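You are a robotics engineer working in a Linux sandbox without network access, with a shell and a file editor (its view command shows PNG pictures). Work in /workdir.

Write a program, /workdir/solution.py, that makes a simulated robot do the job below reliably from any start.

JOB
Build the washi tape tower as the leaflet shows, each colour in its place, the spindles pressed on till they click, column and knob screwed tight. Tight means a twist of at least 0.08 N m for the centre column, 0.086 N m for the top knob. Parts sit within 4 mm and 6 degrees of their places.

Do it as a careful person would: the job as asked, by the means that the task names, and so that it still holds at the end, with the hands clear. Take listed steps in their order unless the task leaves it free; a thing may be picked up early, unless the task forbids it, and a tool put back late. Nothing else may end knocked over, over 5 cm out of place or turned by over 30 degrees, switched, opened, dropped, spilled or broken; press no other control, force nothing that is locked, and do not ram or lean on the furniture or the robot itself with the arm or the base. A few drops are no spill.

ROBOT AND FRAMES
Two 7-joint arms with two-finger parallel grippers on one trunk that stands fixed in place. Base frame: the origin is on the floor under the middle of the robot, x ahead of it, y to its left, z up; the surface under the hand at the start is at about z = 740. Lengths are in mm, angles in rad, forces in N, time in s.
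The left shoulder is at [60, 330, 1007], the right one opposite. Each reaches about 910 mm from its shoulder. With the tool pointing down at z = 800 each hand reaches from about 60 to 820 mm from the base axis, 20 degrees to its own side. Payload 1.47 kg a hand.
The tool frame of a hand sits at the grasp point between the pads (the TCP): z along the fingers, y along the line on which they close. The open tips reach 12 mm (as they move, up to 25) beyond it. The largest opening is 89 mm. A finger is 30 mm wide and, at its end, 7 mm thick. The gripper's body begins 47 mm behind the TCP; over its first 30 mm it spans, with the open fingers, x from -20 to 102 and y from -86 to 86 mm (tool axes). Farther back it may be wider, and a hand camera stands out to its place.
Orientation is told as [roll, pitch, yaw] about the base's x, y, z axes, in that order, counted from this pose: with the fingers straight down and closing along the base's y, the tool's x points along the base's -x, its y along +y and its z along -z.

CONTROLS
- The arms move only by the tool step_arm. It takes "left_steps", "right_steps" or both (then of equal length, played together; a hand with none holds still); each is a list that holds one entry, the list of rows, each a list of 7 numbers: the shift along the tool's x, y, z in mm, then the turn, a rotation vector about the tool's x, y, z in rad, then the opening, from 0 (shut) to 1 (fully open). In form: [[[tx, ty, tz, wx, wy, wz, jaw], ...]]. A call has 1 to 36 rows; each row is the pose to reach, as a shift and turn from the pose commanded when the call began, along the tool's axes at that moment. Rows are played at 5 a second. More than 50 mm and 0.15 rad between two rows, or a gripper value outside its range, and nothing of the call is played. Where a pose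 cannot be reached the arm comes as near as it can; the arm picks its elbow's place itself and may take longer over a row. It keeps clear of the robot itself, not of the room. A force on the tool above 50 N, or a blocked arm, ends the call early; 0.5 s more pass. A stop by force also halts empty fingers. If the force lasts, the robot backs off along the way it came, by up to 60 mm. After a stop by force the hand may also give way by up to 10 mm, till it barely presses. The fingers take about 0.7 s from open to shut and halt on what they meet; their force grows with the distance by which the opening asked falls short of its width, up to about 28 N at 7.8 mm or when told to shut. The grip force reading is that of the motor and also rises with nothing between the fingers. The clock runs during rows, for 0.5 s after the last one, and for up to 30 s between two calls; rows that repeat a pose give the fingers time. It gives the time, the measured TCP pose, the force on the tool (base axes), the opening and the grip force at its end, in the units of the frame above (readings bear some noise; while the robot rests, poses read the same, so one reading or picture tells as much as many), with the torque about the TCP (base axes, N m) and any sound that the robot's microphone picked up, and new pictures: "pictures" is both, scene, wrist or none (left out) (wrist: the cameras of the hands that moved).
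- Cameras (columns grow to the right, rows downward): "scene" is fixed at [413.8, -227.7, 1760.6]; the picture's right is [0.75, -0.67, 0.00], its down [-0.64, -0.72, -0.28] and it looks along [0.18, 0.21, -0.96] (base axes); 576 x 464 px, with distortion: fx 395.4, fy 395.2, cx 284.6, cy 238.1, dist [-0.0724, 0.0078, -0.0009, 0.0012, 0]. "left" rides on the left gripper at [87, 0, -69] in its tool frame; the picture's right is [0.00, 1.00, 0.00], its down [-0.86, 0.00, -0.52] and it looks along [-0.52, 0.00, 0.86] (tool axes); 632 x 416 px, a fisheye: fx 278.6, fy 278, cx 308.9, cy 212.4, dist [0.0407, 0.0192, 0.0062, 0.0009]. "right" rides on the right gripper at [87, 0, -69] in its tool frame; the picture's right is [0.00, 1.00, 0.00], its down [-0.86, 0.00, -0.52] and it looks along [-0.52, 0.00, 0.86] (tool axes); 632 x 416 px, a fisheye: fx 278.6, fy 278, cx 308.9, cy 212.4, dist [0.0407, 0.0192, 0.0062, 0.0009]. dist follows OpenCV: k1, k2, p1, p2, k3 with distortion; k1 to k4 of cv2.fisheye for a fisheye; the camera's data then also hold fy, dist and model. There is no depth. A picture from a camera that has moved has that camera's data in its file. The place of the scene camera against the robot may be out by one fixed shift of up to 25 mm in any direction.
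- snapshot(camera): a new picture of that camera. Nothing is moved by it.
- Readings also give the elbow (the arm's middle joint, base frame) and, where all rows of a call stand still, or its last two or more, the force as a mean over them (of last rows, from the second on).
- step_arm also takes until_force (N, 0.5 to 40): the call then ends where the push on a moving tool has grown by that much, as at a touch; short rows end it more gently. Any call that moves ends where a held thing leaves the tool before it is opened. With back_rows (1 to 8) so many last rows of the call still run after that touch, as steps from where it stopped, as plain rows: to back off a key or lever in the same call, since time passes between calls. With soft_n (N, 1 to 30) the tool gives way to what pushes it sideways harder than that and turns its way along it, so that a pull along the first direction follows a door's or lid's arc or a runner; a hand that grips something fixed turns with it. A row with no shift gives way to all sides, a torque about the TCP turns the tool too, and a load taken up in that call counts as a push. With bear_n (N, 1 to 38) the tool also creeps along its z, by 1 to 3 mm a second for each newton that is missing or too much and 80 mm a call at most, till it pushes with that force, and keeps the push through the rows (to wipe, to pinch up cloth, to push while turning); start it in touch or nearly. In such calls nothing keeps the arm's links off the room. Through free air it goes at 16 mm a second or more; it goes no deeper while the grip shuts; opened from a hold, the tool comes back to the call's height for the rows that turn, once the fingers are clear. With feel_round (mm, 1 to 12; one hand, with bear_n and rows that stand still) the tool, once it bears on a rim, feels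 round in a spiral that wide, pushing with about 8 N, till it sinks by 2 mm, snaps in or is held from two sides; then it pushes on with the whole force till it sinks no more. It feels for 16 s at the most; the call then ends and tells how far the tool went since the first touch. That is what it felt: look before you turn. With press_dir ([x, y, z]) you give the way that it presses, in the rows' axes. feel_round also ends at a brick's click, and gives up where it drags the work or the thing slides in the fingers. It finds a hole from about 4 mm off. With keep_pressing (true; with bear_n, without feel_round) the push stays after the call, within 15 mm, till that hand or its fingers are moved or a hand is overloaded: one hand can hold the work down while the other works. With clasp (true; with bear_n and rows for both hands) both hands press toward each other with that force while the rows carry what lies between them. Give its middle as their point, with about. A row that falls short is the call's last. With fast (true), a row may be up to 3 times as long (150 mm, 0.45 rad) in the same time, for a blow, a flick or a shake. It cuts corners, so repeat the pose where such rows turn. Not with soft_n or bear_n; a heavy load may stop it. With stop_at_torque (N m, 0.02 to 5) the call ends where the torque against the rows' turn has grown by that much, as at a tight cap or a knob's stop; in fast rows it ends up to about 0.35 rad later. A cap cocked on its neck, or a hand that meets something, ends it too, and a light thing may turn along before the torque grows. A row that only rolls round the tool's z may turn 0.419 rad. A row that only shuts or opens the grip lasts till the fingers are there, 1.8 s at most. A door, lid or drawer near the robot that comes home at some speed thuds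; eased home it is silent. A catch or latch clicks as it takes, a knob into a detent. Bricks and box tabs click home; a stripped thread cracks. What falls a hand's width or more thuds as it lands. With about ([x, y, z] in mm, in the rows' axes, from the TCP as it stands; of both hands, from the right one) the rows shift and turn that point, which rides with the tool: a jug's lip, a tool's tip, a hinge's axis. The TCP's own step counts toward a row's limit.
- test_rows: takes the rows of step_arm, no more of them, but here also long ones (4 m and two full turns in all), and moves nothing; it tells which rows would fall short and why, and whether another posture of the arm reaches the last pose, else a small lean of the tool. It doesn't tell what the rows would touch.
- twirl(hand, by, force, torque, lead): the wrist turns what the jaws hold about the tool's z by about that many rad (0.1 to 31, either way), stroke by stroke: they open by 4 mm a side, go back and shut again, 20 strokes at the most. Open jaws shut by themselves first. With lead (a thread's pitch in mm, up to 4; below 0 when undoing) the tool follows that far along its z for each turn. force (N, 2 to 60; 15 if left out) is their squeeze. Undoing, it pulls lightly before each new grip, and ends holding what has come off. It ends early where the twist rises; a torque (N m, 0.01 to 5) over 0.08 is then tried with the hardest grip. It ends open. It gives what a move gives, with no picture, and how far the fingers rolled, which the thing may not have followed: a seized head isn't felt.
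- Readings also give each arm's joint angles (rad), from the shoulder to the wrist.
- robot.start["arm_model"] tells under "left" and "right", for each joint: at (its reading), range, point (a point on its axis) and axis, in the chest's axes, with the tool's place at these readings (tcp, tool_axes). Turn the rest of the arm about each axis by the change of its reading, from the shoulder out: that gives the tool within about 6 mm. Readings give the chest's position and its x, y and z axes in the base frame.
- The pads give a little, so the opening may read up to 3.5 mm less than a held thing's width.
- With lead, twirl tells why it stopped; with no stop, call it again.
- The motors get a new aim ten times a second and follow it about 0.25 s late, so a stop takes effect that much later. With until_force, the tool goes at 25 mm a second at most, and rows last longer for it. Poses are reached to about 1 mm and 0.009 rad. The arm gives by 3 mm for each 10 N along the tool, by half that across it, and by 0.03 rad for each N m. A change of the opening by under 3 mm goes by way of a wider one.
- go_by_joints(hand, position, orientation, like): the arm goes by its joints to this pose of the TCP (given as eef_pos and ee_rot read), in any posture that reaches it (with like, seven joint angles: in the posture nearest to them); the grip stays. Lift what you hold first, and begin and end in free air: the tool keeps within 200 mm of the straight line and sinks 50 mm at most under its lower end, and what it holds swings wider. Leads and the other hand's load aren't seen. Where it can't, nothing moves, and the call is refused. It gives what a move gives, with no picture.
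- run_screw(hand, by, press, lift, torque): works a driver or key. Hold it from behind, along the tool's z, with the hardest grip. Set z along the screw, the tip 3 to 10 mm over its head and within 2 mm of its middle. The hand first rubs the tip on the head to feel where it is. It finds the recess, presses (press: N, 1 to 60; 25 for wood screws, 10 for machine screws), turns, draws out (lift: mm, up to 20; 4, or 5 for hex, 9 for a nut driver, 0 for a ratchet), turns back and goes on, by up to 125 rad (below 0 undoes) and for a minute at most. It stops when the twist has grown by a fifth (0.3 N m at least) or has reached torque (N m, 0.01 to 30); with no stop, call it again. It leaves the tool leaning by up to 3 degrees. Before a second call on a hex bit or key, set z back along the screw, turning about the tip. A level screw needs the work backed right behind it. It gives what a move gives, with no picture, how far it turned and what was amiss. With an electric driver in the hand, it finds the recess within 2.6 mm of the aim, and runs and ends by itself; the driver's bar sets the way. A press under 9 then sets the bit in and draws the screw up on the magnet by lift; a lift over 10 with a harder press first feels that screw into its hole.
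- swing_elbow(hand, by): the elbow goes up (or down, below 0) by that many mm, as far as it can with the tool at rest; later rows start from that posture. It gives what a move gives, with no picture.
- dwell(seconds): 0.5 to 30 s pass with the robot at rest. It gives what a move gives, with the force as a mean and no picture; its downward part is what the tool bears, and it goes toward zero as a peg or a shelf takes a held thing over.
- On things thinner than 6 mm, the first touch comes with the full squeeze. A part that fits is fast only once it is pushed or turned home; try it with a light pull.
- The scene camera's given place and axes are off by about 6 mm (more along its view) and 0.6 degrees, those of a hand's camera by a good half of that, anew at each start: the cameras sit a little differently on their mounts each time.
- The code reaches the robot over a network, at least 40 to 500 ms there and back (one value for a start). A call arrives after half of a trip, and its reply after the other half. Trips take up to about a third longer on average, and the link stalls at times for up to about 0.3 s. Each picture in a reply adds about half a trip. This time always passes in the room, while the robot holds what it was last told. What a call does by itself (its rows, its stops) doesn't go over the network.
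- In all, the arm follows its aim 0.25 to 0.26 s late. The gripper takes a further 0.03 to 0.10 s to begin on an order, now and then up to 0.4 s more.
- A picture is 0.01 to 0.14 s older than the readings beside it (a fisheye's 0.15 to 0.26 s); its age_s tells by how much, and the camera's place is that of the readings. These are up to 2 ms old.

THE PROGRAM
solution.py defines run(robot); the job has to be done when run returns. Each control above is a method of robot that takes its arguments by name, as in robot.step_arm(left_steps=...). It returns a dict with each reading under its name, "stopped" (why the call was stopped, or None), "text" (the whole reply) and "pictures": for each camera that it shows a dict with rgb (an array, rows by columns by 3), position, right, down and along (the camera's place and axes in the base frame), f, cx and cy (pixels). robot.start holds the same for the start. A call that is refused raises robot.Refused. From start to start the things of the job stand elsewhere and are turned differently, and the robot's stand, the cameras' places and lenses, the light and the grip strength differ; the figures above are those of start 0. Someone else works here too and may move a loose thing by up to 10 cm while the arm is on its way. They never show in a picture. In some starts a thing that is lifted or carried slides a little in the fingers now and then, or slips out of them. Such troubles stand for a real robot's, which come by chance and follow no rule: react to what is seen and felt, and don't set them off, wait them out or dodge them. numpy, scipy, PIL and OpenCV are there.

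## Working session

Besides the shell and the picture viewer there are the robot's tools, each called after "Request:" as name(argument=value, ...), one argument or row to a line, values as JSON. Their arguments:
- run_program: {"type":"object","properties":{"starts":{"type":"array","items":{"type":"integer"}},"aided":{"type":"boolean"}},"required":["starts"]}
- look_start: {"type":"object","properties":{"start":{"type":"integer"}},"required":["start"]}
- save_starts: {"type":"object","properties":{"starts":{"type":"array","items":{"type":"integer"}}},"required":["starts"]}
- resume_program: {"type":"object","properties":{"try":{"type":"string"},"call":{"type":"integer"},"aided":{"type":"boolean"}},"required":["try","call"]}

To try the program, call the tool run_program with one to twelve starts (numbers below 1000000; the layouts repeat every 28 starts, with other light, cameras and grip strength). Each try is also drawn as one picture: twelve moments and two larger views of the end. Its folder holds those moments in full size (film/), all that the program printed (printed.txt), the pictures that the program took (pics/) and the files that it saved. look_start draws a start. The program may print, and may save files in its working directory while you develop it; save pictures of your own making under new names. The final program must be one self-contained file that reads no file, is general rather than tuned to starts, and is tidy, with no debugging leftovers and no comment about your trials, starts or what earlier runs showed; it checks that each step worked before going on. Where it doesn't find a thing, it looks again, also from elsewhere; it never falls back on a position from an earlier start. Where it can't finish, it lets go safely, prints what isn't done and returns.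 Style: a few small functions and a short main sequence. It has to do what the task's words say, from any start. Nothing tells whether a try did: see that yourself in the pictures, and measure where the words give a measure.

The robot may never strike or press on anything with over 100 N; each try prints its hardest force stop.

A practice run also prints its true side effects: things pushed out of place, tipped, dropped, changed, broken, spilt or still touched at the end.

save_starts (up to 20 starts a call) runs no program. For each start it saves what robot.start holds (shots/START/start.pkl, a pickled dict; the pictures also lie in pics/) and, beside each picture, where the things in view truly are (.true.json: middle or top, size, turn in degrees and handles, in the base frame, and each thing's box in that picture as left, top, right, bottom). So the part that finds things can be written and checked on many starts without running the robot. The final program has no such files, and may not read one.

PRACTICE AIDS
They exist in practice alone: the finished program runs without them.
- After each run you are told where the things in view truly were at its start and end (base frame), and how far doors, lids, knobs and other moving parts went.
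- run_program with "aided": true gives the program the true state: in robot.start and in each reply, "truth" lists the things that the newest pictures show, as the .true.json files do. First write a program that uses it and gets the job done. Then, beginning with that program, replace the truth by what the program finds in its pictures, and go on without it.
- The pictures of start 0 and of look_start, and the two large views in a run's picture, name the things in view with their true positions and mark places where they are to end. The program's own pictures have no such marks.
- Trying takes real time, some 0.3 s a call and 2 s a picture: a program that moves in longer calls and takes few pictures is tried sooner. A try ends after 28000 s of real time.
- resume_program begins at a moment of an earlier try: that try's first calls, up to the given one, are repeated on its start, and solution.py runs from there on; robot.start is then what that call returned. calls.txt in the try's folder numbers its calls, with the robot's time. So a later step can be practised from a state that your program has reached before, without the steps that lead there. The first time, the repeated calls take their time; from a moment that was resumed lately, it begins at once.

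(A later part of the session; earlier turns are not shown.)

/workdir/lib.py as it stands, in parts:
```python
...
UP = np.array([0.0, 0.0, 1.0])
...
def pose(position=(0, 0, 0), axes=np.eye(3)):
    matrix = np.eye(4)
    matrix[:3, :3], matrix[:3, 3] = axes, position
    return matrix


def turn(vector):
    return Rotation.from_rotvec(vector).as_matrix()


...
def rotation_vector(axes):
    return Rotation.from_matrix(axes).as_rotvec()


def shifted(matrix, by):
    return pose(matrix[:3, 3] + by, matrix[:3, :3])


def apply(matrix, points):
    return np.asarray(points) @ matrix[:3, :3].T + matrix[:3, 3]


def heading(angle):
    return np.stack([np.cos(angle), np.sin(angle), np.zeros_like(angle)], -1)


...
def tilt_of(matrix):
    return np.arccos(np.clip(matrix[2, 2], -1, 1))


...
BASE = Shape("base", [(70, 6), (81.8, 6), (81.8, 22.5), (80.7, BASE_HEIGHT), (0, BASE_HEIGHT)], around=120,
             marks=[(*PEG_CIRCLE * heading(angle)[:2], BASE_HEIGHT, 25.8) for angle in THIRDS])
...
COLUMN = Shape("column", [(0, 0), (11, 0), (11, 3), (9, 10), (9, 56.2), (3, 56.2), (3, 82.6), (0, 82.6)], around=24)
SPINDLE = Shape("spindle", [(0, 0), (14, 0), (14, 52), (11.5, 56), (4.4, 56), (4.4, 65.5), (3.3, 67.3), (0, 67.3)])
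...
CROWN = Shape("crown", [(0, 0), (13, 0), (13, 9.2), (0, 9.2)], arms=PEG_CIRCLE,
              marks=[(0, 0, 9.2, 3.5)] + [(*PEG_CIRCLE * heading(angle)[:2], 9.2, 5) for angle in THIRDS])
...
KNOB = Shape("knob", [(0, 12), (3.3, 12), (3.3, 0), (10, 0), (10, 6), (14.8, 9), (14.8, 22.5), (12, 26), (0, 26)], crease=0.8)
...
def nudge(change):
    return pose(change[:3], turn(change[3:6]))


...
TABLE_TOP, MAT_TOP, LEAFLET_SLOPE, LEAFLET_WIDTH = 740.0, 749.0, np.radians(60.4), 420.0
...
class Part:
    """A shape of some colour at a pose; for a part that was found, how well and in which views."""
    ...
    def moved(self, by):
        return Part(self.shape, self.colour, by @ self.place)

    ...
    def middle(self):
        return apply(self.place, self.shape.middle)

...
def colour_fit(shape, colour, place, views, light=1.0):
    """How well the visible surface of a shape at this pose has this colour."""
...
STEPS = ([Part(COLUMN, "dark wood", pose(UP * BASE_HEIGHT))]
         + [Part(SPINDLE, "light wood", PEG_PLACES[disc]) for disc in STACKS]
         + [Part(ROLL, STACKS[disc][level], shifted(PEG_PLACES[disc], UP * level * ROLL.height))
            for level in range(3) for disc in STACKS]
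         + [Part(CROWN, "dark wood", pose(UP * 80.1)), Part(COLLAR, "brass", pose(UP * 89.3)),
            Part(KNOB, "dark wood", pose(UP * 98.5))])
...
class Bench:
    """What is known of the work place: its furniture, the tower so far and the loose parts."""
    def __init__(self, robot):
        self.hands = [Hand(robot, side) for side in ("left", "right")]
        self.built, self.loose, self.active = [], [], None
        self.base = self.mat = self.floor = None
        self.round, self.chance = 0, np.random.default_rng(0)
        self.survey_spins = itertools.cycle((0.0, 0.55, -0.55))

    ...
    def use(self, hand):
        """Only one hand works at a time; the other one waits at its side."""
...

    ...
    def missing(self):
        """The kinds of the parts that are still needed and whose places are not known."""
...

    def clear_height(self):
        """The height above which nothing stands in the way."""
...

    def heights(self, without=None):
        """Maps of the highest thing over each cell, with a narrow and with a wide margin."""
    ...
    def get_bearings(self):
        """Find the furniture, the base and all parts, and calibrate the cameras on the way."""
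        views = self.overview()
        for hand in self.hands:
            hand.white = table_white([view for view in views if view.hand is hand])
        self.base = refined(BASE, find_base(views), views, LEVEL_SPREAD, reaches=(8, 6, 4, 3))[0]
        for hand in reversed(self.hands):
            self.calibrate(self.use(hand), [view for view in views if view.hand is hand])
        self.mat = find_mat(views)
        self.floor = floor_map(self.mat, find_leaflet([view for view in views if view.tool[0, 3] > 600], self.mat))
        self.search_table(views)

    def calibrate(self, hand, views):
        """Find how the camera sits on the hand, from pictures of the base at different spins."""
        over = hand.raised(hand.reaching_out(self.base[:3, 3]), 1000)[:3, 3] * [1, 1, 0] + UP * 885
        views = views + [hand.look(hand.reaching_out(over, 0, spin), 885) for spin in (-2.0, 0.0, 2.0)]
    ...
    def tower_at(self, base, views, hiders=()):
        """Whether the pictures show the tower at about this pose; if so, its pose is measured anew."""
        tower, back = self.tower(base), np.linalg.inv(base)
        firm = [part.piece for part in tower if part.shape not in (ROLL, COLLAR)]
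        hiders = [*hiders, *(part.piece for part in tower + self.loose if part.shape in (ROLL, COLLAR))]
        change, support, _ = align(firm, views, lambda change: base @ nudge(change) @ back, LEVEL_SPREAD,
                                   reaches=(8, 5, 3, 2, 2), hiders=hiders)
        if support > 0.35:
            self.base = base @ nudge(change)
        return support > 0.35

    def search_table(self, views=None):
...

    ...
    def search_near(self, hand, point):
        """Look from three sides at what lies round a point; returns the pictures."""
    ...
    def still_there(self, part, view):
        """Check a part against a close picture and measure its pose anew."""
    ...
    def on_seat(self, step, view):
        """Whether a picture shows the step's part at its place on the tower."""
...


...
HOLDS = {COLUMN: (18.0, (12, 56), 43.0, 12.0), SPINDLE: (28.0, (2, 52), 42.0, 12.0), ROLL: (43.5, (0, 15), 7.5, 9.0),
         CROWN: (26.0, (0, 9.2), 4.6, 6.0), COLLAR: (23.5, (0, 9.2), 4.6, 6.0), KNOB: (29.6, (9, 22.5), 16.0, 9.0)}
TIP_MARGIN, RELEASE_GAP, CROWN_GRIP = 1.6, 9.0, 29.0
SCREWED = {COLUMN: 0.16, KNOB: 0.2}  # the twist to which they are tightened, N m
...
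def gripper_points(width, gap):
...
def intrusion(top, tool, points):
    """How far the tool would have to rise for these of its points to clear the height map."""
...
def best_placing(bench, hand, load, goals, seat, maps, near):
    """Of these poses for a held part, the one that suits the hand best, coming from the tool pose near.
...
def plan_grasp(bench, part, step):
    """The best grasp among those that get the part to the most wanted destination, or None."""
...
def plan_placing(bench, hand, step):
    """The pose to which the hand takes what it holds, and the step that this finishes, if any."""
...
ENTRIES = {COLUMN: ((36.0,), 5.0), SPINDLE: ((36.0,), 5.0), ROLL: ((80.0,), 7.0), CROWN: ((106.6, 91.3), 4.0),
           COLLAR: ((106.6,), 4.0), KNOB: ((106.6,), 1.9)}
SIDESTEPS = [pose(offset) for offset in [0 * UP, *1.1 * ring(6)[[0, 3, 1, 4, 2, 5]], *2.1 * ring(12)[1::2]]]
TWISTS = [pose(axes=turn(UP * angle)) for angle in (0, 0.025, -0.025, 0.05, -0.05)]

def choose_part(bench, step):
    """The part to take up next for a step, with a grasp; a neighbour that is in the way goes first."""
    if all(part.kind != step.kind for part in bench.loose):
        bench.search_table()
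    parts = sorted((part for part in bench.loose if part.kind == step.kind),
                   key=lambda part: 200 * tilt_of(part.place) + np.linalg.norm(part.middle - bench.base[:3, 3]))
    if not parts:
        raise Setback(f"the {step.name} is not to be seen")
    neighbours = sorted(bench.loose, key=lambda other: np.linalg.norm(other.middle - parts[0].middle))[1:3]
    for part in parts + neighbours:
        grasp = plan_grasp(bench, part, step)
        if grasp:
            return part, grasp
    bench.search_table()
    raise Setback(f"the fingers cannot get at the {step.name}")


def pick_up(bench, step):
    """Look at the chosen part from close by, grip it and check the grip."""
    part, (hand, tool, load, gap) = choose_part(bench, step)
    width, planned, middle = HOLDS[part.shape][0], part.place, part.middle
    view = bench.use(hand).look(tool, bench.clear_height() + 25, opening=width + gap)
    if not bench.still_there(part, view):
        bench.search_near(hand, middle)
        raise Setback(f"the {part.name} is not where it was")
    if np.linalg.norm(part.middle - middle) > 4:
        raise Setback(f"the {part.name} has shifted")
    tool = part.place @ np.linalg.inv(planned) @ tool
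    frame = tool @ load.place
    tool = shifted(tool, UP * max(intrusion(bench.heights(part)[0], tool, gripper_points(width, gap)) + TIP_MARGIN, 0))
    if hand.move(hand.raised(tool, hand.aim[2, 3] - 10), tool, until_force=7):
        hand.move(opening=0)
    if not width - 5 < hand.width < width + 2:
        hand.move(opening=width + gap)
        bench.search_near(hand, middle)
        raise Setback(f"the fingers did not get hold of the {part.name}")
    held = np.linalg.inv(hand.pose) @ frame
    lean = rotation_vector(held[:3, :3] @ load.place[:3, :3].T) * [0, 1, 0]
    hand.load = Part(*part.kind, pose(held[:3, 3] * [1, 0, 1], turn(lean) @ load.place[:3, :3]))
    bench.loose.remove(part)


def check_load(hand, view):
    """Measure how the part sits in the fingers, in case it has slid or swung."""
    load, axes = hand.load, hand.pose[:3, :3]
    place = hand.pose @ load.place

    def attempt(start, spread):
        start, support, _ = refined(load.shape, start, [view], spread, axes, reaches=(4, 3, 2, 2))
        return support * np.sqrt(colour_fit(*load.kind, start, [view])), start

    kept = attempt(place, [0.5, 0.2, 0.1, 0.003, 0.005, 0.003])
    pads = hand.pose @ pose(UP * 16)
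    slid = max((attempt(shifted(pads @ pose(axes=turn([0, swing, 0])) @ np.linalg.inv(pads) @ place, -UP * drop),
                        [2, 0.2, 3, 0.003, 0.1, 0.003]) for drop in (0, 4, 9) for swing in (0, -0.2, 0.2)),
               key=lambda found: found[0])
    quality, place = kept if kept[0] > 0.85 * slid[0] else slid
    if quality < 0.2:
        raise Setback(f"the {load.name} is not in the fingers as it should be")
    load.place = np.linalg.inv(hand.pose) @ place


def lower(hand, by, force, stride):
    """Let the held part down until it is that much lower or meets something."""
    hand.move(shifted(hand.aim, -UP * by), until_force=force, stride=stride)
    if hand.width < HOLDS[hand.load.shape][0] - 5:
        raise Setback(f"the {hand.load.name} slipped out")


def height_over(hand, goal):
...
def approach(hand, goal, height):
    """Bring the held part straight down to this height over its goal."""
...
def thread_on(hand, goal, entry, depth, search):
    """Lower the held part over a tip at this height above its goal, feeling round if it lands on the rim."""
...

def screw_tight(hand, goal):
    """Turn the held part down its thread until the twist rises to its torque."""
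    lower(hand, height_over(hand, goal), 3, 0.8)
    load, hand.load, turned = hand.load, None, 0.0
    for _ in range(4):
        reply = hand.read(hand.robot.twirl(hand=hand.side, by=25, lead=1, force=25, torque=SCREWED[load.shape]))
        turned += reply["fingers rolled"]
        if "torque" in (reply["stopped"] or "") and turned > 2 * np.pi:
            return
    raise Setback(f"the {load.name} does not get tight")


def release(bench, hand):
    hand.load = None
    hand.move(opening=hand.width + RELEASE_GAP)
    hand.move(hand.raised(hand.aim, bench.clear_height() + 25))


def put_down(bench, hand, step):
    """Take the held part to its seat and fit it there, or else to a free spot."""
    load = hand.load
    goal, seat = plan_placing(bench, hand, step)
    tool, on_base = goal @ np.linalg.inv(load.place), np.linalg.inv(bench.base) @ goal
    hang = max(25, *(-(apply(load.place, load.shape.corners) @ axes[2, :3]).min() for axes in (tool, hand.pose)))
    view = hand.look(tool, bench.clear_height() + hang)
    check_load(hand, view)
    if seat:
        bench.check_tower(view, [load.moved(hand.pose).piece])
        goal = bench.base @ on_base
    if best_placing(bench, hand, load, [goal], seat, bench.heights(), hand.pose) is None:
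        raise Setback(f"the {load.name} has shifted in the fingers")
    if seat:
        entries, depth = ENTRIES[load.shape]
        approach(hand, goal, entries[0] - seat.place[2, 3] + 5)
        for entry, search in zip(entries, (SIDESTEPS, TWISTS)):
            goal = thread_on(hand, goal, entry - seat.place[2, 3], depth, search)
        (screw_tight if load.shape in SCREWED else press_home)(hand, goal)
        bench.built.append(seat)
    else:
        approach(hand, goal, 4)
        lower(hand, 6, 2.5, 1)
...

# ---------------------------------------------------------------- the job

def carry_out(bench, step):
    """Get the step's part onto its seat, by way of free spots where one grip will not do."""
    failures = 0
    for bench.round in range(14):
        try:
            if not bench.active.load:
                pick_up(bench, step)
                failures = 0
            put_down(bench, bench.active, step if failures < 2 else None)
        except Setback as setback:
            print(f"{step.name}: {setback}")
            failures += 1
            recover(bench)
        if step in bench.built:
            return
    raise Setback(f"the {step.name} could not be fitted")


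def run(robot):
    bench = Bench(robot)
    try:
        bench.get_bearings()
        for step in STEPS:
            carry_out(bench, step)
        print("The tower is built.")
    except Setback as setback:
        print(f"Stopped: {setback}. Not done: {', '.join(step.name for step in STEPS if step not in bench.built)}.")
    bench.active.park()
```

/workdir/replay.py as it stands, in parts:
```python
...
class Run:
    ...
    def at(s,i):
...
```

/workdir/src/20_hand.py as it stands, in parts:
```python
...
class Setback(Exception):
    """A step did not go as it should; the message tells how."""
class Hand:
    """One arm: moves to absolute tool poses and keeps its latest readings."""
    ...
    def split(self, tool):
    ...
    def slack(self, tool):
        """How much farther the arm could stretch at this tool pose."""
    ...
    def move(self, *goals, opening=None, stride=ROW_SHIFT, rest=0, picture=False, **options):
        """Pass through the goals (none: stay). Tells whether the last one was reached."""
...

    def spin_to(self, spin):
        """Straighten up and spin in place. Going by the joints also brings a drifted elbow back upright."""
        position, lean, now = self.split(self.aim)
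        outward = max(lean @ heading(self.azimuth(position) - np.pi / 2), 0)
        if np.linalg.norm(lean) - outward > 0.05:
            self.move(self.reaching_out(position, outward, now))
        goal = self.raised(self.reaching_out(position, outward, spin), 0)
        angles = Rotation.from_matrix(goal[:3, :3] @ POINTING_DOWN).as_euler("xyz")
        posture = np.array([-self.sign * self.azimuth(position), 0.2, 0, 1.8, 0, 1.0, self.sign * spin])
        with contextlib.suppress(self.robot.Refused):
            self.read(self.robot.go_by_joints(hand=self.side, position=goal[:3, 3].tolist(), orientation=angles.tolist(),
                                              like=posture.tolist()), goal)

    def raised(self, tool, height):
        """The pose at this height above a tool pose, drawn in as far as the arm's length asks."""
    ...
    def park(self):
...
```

```bash
cd /workdir && cat > ed.py <<'P'
def sub(f,*pairs):
    f='src/'+f if not f.endswith('dbg.py') else f; s=open(f).read()
    for a,b in pairs:
        if isinstance(a,tuple): i=s.index(a[0]); a=s[i:s.index(a[1],i) if a[1] else None]
        assert s.count(a)==1,(f,a,s.count(a)); s=s.replace(a,b)
    open(f,'w').write(s)
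P
python - <<'P'
from ed import sub
sub('50_bench.py',
 ('''        if support > 0.35:
            self.base = base @ nudge(change)
        return support > 0.35''','''        if support > 0.38:
            self.base = base @ nudge(change)
        return support > 0.38'''),
 ('''        self.search_table(views)

''','''        self.search_table(views)
        if self.missing():
            self.search_table()

'''),
 ('self.base = self.mat = self.floor = None','self.base = self.mat = self.floor = None\n        self.focus = np.array([500.0, 0.0, TABLE_TOP])'))
sub('70_act.py',
 (('def choose_part','def check_load'),'''def choose_part(bench, step):
    """The part to take up next for a step, with a grasp; a neighbour that is in the way goes first."""
    parts = sorted((part for part in bench.loose if part.kind == step.kind),
                   key=lambda part: 200 * tilt_of(part.place) + np.linalg.norm(part.middle - bench.base[:3, 3]))
    if not parts:
        raise Setback(f"the {step.name} is not to be seen")
    bench.focus = parts[0].middle
    gaps = {other: np.linalg.norm(other.middle - bench.focus) - other.shape.reach - parts[0].shape.reach
            for other in bench.loose if other not in parts}
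    for part in parts + [other for other in sorted(gaps, key=gaps.get) if gaps[other] < 50]:
        grasp = plan_grasp(bench, part, step)
        if grasp:
            bench.focus = part.middle
            return part, grasp
    raise Setback(f"the fingers cannot get at the {step.name}")


def grips(hand, shape):
    return -5 < hand.width - HOLDS[shape][0] < 2


def pick_up(bench, step):
    """Look at the chosen part from close by, grip it and check the grip."""
    part, (hand, tool, load, gap) = choose_part(bench, step)
    width, planned = HOLDS[part.shape][0], part.place
    view = bench.use(hand).look(tool, bench.clear_height() + 25, opening=width + gap)
    if not bench.still_there(part, view) or np.linalg.norm(part.middle - bench.focus) > 4:
        raise Setback(f"the {part.name} is not where it was")
    tool = part.place @ np.linalg.inv(planned) @ tool
    frame = tool @ load.place
    tool = shifted(tool, UP * max(intrusion(bench.heights(part)[0], tool, gripper_points(width, gap)) + TIP_MARGIN, 0))
    if not hand.move(hand.raised(tool, hand.aim[2, 3] - 10), tool, until_force=7):
        raise Setback(f"the fingers met something on their way to the {part.name}")
    hand.move(opening=0)
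    if not grips(hand, part.shape):
        raise Setback(f"the fingers did not get hold of the {part.name}")
    held = np.linalg.inv(hand.pose) @ frame
    lean = rotation_vector(held[:3, :3] @ load.place[:3, :3].T) * [0, 1, 0]
    hand.load = Part(*part.kind, pose(held[:3, 3] * [1, 0, 1], turn(lean) @ load.place[:3, :3]))
    bench.loose.remove(part)


'''),
 ('colour_fit(*load.kind, start, [view])','colour_fit(*load.kind, start, [view], light=0.6)'),
 ('''    """Measure how the part sits in the fingers, in case it has slid or swung."""''',
  '''    """Measure how the part sits in the fingers, in case it has slid or swung; tells whether it was seen."""'''),
 ('''    if quality < 0.2:
        raise Setback(f"the {load.name} is not in the fingers as it should be")
    load.place = np.linalg.inv(hand.pose) @ place
''','''    if quality > 0.2:
        load.place = np.linalg.inv(hand.pose) @ place
    return quality > 0.2
'''),
 ('    if hand.width < HOLDS[hand.load.shape][0] - 5:','    if not grips(hand, hand.load.shape):'),
 (('def screw_tight',None),'''def screw_tight(hand, goal):
    """Turn the held part down its thread until the twist rises to its torque; if it jams or spins, undo it."""
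    lower(hand, height_over(hand, goal), 3, 0.8)
    turned = 0.0
    for _ in range(4):
        reply = hand.twirl(by=25, lead=1, force=25, torque=SCREWED[hand.load.shape])
        turned += reply["fingers rolled"]
        if "torque" in (reply["stopped"] or ""):
            if turned > 2 * np.pi:
                return
            break
    hand.twirl(by=-4 * np.pi, lead=-1, force=25)
    raise Setback(f"the {hand.load.name} does not get tight")


def release(bench, hand):
    hand.load = None
    hand.move(opening=hand.width + RELEASE_GAP)
    hand.move(hand.raised(hand.aim, bench.clear_height() + 25))


def fit(bench, hand, step, goal):
    """Put the held part on its seat and make sure of it: by the twist, by the click or by a picture."""
    entries, depth = ENTRIES[step.shape]
    approach(hand, goal, entries[0] - step.place[2, 3] + 5)
    for entry, search in zip(entries, (SIDESTEPS, TWISTS)):
        goal = thread_on(hand, goal, entry - step.place[2, 3], depth, search)
    (screw_tight if step.shape in SCREWED else press_home)(hand, goal)
    release(bench, hand)
    if step.shape not in FASTENED and not bench.on_seat(step, hand.look()):
        raise Setback(f"the {step.name} is not to be seen on its seat")
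    bench.built.append(step)


def put_down(bench, hand, step):
    """Take the held part to its seat and fit it there, or else to a free spot."""
    load = hand.load
    goal, seat = plan_placing(bench, hand, step)
    tool, on_base, bench.focus = goal @ np.linalg.inv(load.place), np.linalg.inv(bench.base) @ goal, goal[:3, 3]
    hang = max(25, *(-(apply(load.place, load.shape.corners) @ axes[2, :3]).min() for axes in (tool, hand.pose)))
    view = hand.look(tool, bench.clear_height() + hang)
    seen = check_load(hand, view)
    if seat and not seen:
        raise Setback(f"the {load.name} is not in the fingers as it should be")
    if seat and not bench.tower_at(bench.base, [view], [load.moved(hand.pose).piece]):
        raise Setback("the tower is not where it was")
    goal = bench.base @ on_base
    if best_placing(bench, hand, load, [goal], seat, bench.heights(), hand.pose) is None:
        raise Setback(f"the {load.name} has shifted in the fingers")
    if seat:
        fit(bench, hand, seat, goal)
    else:
        approach(hand, goal, 4 if seen else 25)
        lower(hand, height_over(hand, goal) + 8, 2.5, 1)
        bench.loose.append(Part(*load.kind, goal))
        release(bench, hand)


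def recover(bench, step):
    """After a setback, find out whether a part is still in the fingers, and where everything else is."""
    hand = bench.active
    if hand.load:
        hand.move(opening=0)
        if not grips(hand, hand.load.shape):
            hand.load, bench.focus = None, hand.pose[:3, 3]
    if not hand.load:
        release(bench, hand)
        hand = bench.use(min(bench.hands, key=lambda hand: np.linalg.norm(hand.shoulder - bench.focus)))
    views = bench.search_near(hand, bench.focus)
    if step.kind in bench.missing() and any(bench.on_seat(step, view) for view in views):
        if step.shape in FASTENED:
            bench.loose.append(step.moved(shifted(bench.base, 3 * UP)))
        else:
            bench.built.append(step)
    if bench.missing() and not hand.load:
        bench.search_table()
'''),
 ('SIDESTEPS = ','FASTENED = (COLUMN, SPINDLE, KNOB)\nSIDESTEPS = '))
sub('20_hand.py',
 ('    def spin_to(self, spin):','''    def twirl(self, **options):
        return self.read(self.robot.twirl(hand=self.side, **options))

    def spin_to(self, spin):'''))
open('src/80_main.py','w').write('''# ---------------------------------------------------------------- the job

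def prepare(bench):
    for _ in range(3):
        try:
            return bench.get_bearings()
        except Setback as setback:
            print(f"Looking again: {setback}.")
    raise Setback("the work place could not be made out")


def carry_out(bench, step):
    """Get the step's part onto its seat, by way of free spots where one grip will not do."""
    failures = 0
    for bench.round in range(16):
        try:
            if failures:
                recover(bench, step)
            if step not in bench.built and not bench.active.load:
                pick_up(bench, step)
                failures = 0
            if bench.active.load:
                put_down(bench, bench.active, step if failures < 2 else None)
            failures = 0
        except Setback as setback:
            print(f"Trying again: {setback}.")
            failures += 1
        if step in bench.built:
            return
    raise Setback(f"the {step.name} could not be fitted")


def withdraw(bench):
    """Set down what is still held and take the hand out of the way."""
    hand = bench.active
    with contextlib.suppress(Setback):
        if hand.load:
            put_down(bench, hand, None)
    if hand.load:
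        hand.move(shifted(hand.aim, UP * (TABLE_TOP - hand.aim[2, 3])), until_force=3)
        release(bench, hand)
    with contextlib.suppress(Setback):
        hand.park()


def run(robot):
    bench = Bench(robot)
    try:
        prepare(bench)
        for step in STEPS:
            carry_out(bench, step)
        print("The tower is built.")
    except (Setback, robot.Refused) as setback:
        print(f"Stopped: {setback}. Not done: {', '.join(step.name for step in STEPS if step not in bench.built)}.")
    withdraw(bench)
''')
P
cat > dbg.py <<'P'


# ---- development only: logging
import builtins, pickle, time, traceback
LOG, TRACE, _n, RATE, CUR, B, FURN = [], [], [0], [], [None], [], []
def note(*a): TRACE.append(' '.join(map(str, a)))
def print(*a): note('!!', *a)
def _wrap_robot(robot):
    class Spy:
        start, Refused = robot.start, robot.Refused
        def __getattr__(self, name):
            def call(**kw):
                try: r = getattr(robot, name)(**kw)
                except robot.Refused as e:
                    note('   REFUSED', name, str(e)[:200]); raise
                _n[0] += 1
                side = kw.get('hand') or ('left' if 'left_steps' in kw else 'right')
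                extra = [l[:170] for l in r['text'].split('\n') if l and not l.startswith(('left_', 'right_', 'chest', 'time_s')) and 'picture' not in l and 'truth' not in l]
                rows = len(kw[side + '_steps'][0]) if name == 'step_arm' else name
                if name != 'snapshot': note(f"      #{_n[0]} t{r['time_s']:.0f} {side[0]} {rows} {'uf' if 'until_force' in kw else ''}", r[side + '_eef_pos'], 'w', r[side + '_width'], 'F', r[side + '_force'], 'j', np.round(r[side + '_joint angles'], 1), *extra)
                return r
            return call
    return Spy()
def _truth(view, shape, place):
    m = apply(place, shape.middle); T = [t for t in view.truth if shape.name in t['name']]
    if not T: return ''
    t = min(T, key=lambda t: np.linalg.norm(m - t['centre'])); c = np.array(t['centre'])
    if shape is CROWN: c = c - 12.5 * heading(np.radians(t['yaw'] - 90))
    if shape is BASE: c = c - 6 * UP
    return f"err{(m - c).round(1)} tilt{np.degrees(tilt_of(place)):.0f}/{t['tilt']}"
_read = Hand.read
def read(self, reply, aim=None):
    _read(self, reply, aim)
    if aim is not None and not self.arrived and not reply['stopped']:
        note('   SHORT', (self.pose - aim)[:3, 3].round(1), rotation_vector(self.pose[:3, :3] @ aim[:3, :3].T).round(3), 'slack%.0f' % self.slack(aim))
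    return reply
Hand.read = read
_look = Hand.look
def look(self, *a, **k):
    v = _look(self, *a, **k); v.truth = self.reply.get('truth') or []; v.n = len(LOG)
    pic = dict(v.lens); pic['rgb'] = cv2.imencode('.png', pic['rgb'])[1]
    LOG.append(dict(side=self.side, tool=self.pose, width=self.width, pic=pic, truth=v.truth, call=_n[0], mount=self.mount, white=self.white,
                    load=self.load and (self.load.shape.name, self.load.colour, self.load.place), base=B[0].base, built=len(B[0].built),
                    loose=[(p.shape.name, p.colour, p.place) for p in B[0].loose], furniture=FURN and FURN[-1]))
    return v
Hand.look = look
_align, _floor = align, floor_map
def align(*a, **k):
    r = _align(*a, **k); RATE.append(r[1]); return r
def floor_map(*a): FURN.append(a); return _floor(*a)
_still = Bench.still_there
def still(self, part, view):
    m = part.middle; r = _still(self, part, view); h = view.hand
    note(f" {'pick' if part in self.loose else ' seat'} #{_n[0]} v{view.n} {part.name} {h.side[0]} {part.middle.round()} q{part.quality:.2f} d{np.linalg.norm(part.middle - m):.1f}", _truth(view, *part.piece), 'lean%.0f' % np.degrees(np.linalg.norm(h.split(h.pose)[1])))
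    return r
Bench.still_there = still
_check = check_load
def check_load(hand, view):
    old = hand.load.place; RATE.clear(); r = _check(hand, view)
    d = hand.load.place @ np.linalg.inv(old)
    note(f"  load #{_n[0]} v{view.n} {hand.load.name} w{hand.width} su{RATE[0]:.2f}/{max(RATE[1:]):.2f} d{(apply(hand.load.place, hand.load.shape.middle) - apply(old, hand.load.shape.middle)).round(1)} r{np.degrees(rotation_vector(d[:3, :3])[1]):.1f}", _truth(view, hand.load.shape, hand.pose @ hand.load.place))
    return r
_tower = Bench.tower_at
def tower_at(self, base, views, *a):
    old = self.base; r = _tower(self, base, views, *a)
    note(f"  tower su{RATE[-1]:.2f} d{(self.base - old)[:2, 3].round(1)} r{np.degrees(rotation_vector(self.base[:3, :3] @ old[:3, :3].T)[2]):.1f}", _truth(views[0], BASE, self.base)); return r
Bench.tower_at = tower_at
_lower = lower
def lower(hand, by, force, stride):
    try: _lower(hand, by, force, stride)
    finally:
        foot = (np.linalg.inv(B[0].base) @ hand.pose @ hand.load.place)[:3, 3]; seat = CUR[0].place[:3, 3]
        note(f"   low #{_n[0]} {CUR[0].name} {(foot - seat).round(1)} {'stop' if hand.reply['stopped'] else ''}")
_carry = carry_out
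def carry_out(bench, step):
    CUR[0] = step; note('STEP', step.name, '#%d' % _n[0], 'cpu%.0f' % time.process_time()); _carry(bench, step)
_find = find_parts
def find_parts(views, kinds, *a, **k):
    r = _find(views, kinds, *a, **k)
    note(' found', len(r), 'of', len(kinds), f'v{views[0].n}', *[f'{p.name}{p.middle[:2].round()}q{p.quality:.2f}t{np.degrees(tilt_of(p.place)):.0f}' for p in r if len(kinds) < 8 or p.quality < .35 or p.shape is KNOB]); return r
_init = Bench.__init__
def init(self, robot): B.append(self); _init(self, robot)
Bench.__init__ = init
_cal = Bench.calibrate
def cal(self, hand, views):
    m = hand.mount
    try: _cal(self, hand, views)
    finally: note(' calib', hand.side, 'su%.2f' % RATE[-1], (np.linalg.inv(m) @ hand.mount)[:3, 3].round(1), self.base[:2, 3].round(1))
Bench.calibrate = cal
_run = run
def run(robot):
    np.set_printoptions(suppress=True, linewidth=200)
    try: _run(_wrap_robot(robot))
    except Exception: note('!!', traceback.format_exc())
    pickle.dump(LOG, open('log.pkl', 'wb'))
    open('trace.txt', 'w').write('\n'.join(TRACE) + '\n')
    builtins.print(len(B[0].built), 'built;', sum(l.startswith('!!') for l in TRACE) - 1, 'setbacks')
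P
./build.sh && cat lib.py dbg.py > solution.py && python -m pyflakes lib.py 2>&1 | head; python - <<'P'
from replay import *
r=Run('019_start0'); b=r.at(38); print(r.leaflet[:3,3])
p=[p for p in b.loose if p.colour=='yellow'][0]
part,(h,t,l,g)=choose_part(b,STEPS[12]); print(part.name,h.side,t[:3,3],np.degrees(h.split(t)[1]),h.split(t)[2],l.place[:3,3],g)
r=Run('019_start3'); b=r.at(30)
for rng in (range(8),range(14,22),range(22,30)):
    t=time.time(); b.search_table([r.view(i) for i in rng]); print(len(b.loose),time.time()-t,[(p.name,round(p.quality,2),round(np.degrees(tilt_of(p.place)))) for p in b.loose if p.colour=='dark wood'])
P
```

```text
python3.13: No module named pyflakes
[819.54 -56.99 740.  ]
yellow roll left [849.27 211.56 769.56] [-22.72 -24.96   0.  ] -0.5896084393880856 [-13.14  -0.    26.78] 8.0
16 28.695566177368164 [('crown', np.float64(0.53), 0), ('column', np.float64(0.5), 0), ('knob', np.float64(0.57), 0)]
16 29.684948205947876 [('crown', np.float64(0.53), 0), ('column', np.float64(0.48), 0), ('knob', np.float64(0.52), 0)]
16 49.66370630264282 [('crown', np.float64(0.54), 0), ('column', np.float64(0.52), 0), ('knob', np.float64(0.49), 16)]
```

```bash
cd /workdir
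cat > rep.py <<'P'
import sys,glob,re,numpy as np
for d in sorted(glob.glob(f'runs/{sys.argv[1]}_start*'),key=lambda d:int(d.split('start')[1])):
    if len(sys.argv)>2 and d.split('start')[1] not in sys.argv[2:]: continue
    try: T=open(d+'/trace.txt').read().split('\n')
    except OSError: print(d,'no trace'); continue
    calls=[l for l in T if l.startswith('      #')]
    def low(tag,pat):
        v=[(float(re.search(pat,l).group(1)),l.split()[2]) for l in T if l.startswith(tag)]
        v=[x for x in v if x[0]>0.12]
        return '%.2f@%s'%min(v) if v else '-'
    rolled=[float(x) for l in calls for x in re.findall(r'fingers rolled: (-?[\d.]+)',l)]
    print('==',d[5:],*calls[-1].split()[:2],'pick',low(' pick',r' q([\d.]+)'),'seat',low('  seat',r' q([\d.]+)'),'tower',low('  tower',r'su([\d.]+)'),'lows',sum(l.startswith('   low') for l in T),'picks',sum(l.startswith(' pick') for l in T),'twirl',np.round(rolled).astype(int).tolist())
    n=''
    for i,l in enumerate(T):
        if l.startswith('      #'):
            n=l.split()[0]
            m=re.search(r'(heard: (?!snap).*|stopped: (?!the twist)(?!.*until_force)(?!.*push).*)',l)
            if m: print('    ',i+1,n,m.group(1)[:130])
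        elif l.startswith(('!!','   SHORT','   REFUSED')) and 'is built' not in l or l.startswith(' found') and l.split()[1]!=l.split()[3]: print('    ',i+1,n,l.strip()[:150])
P
```

```text
(no output)
```

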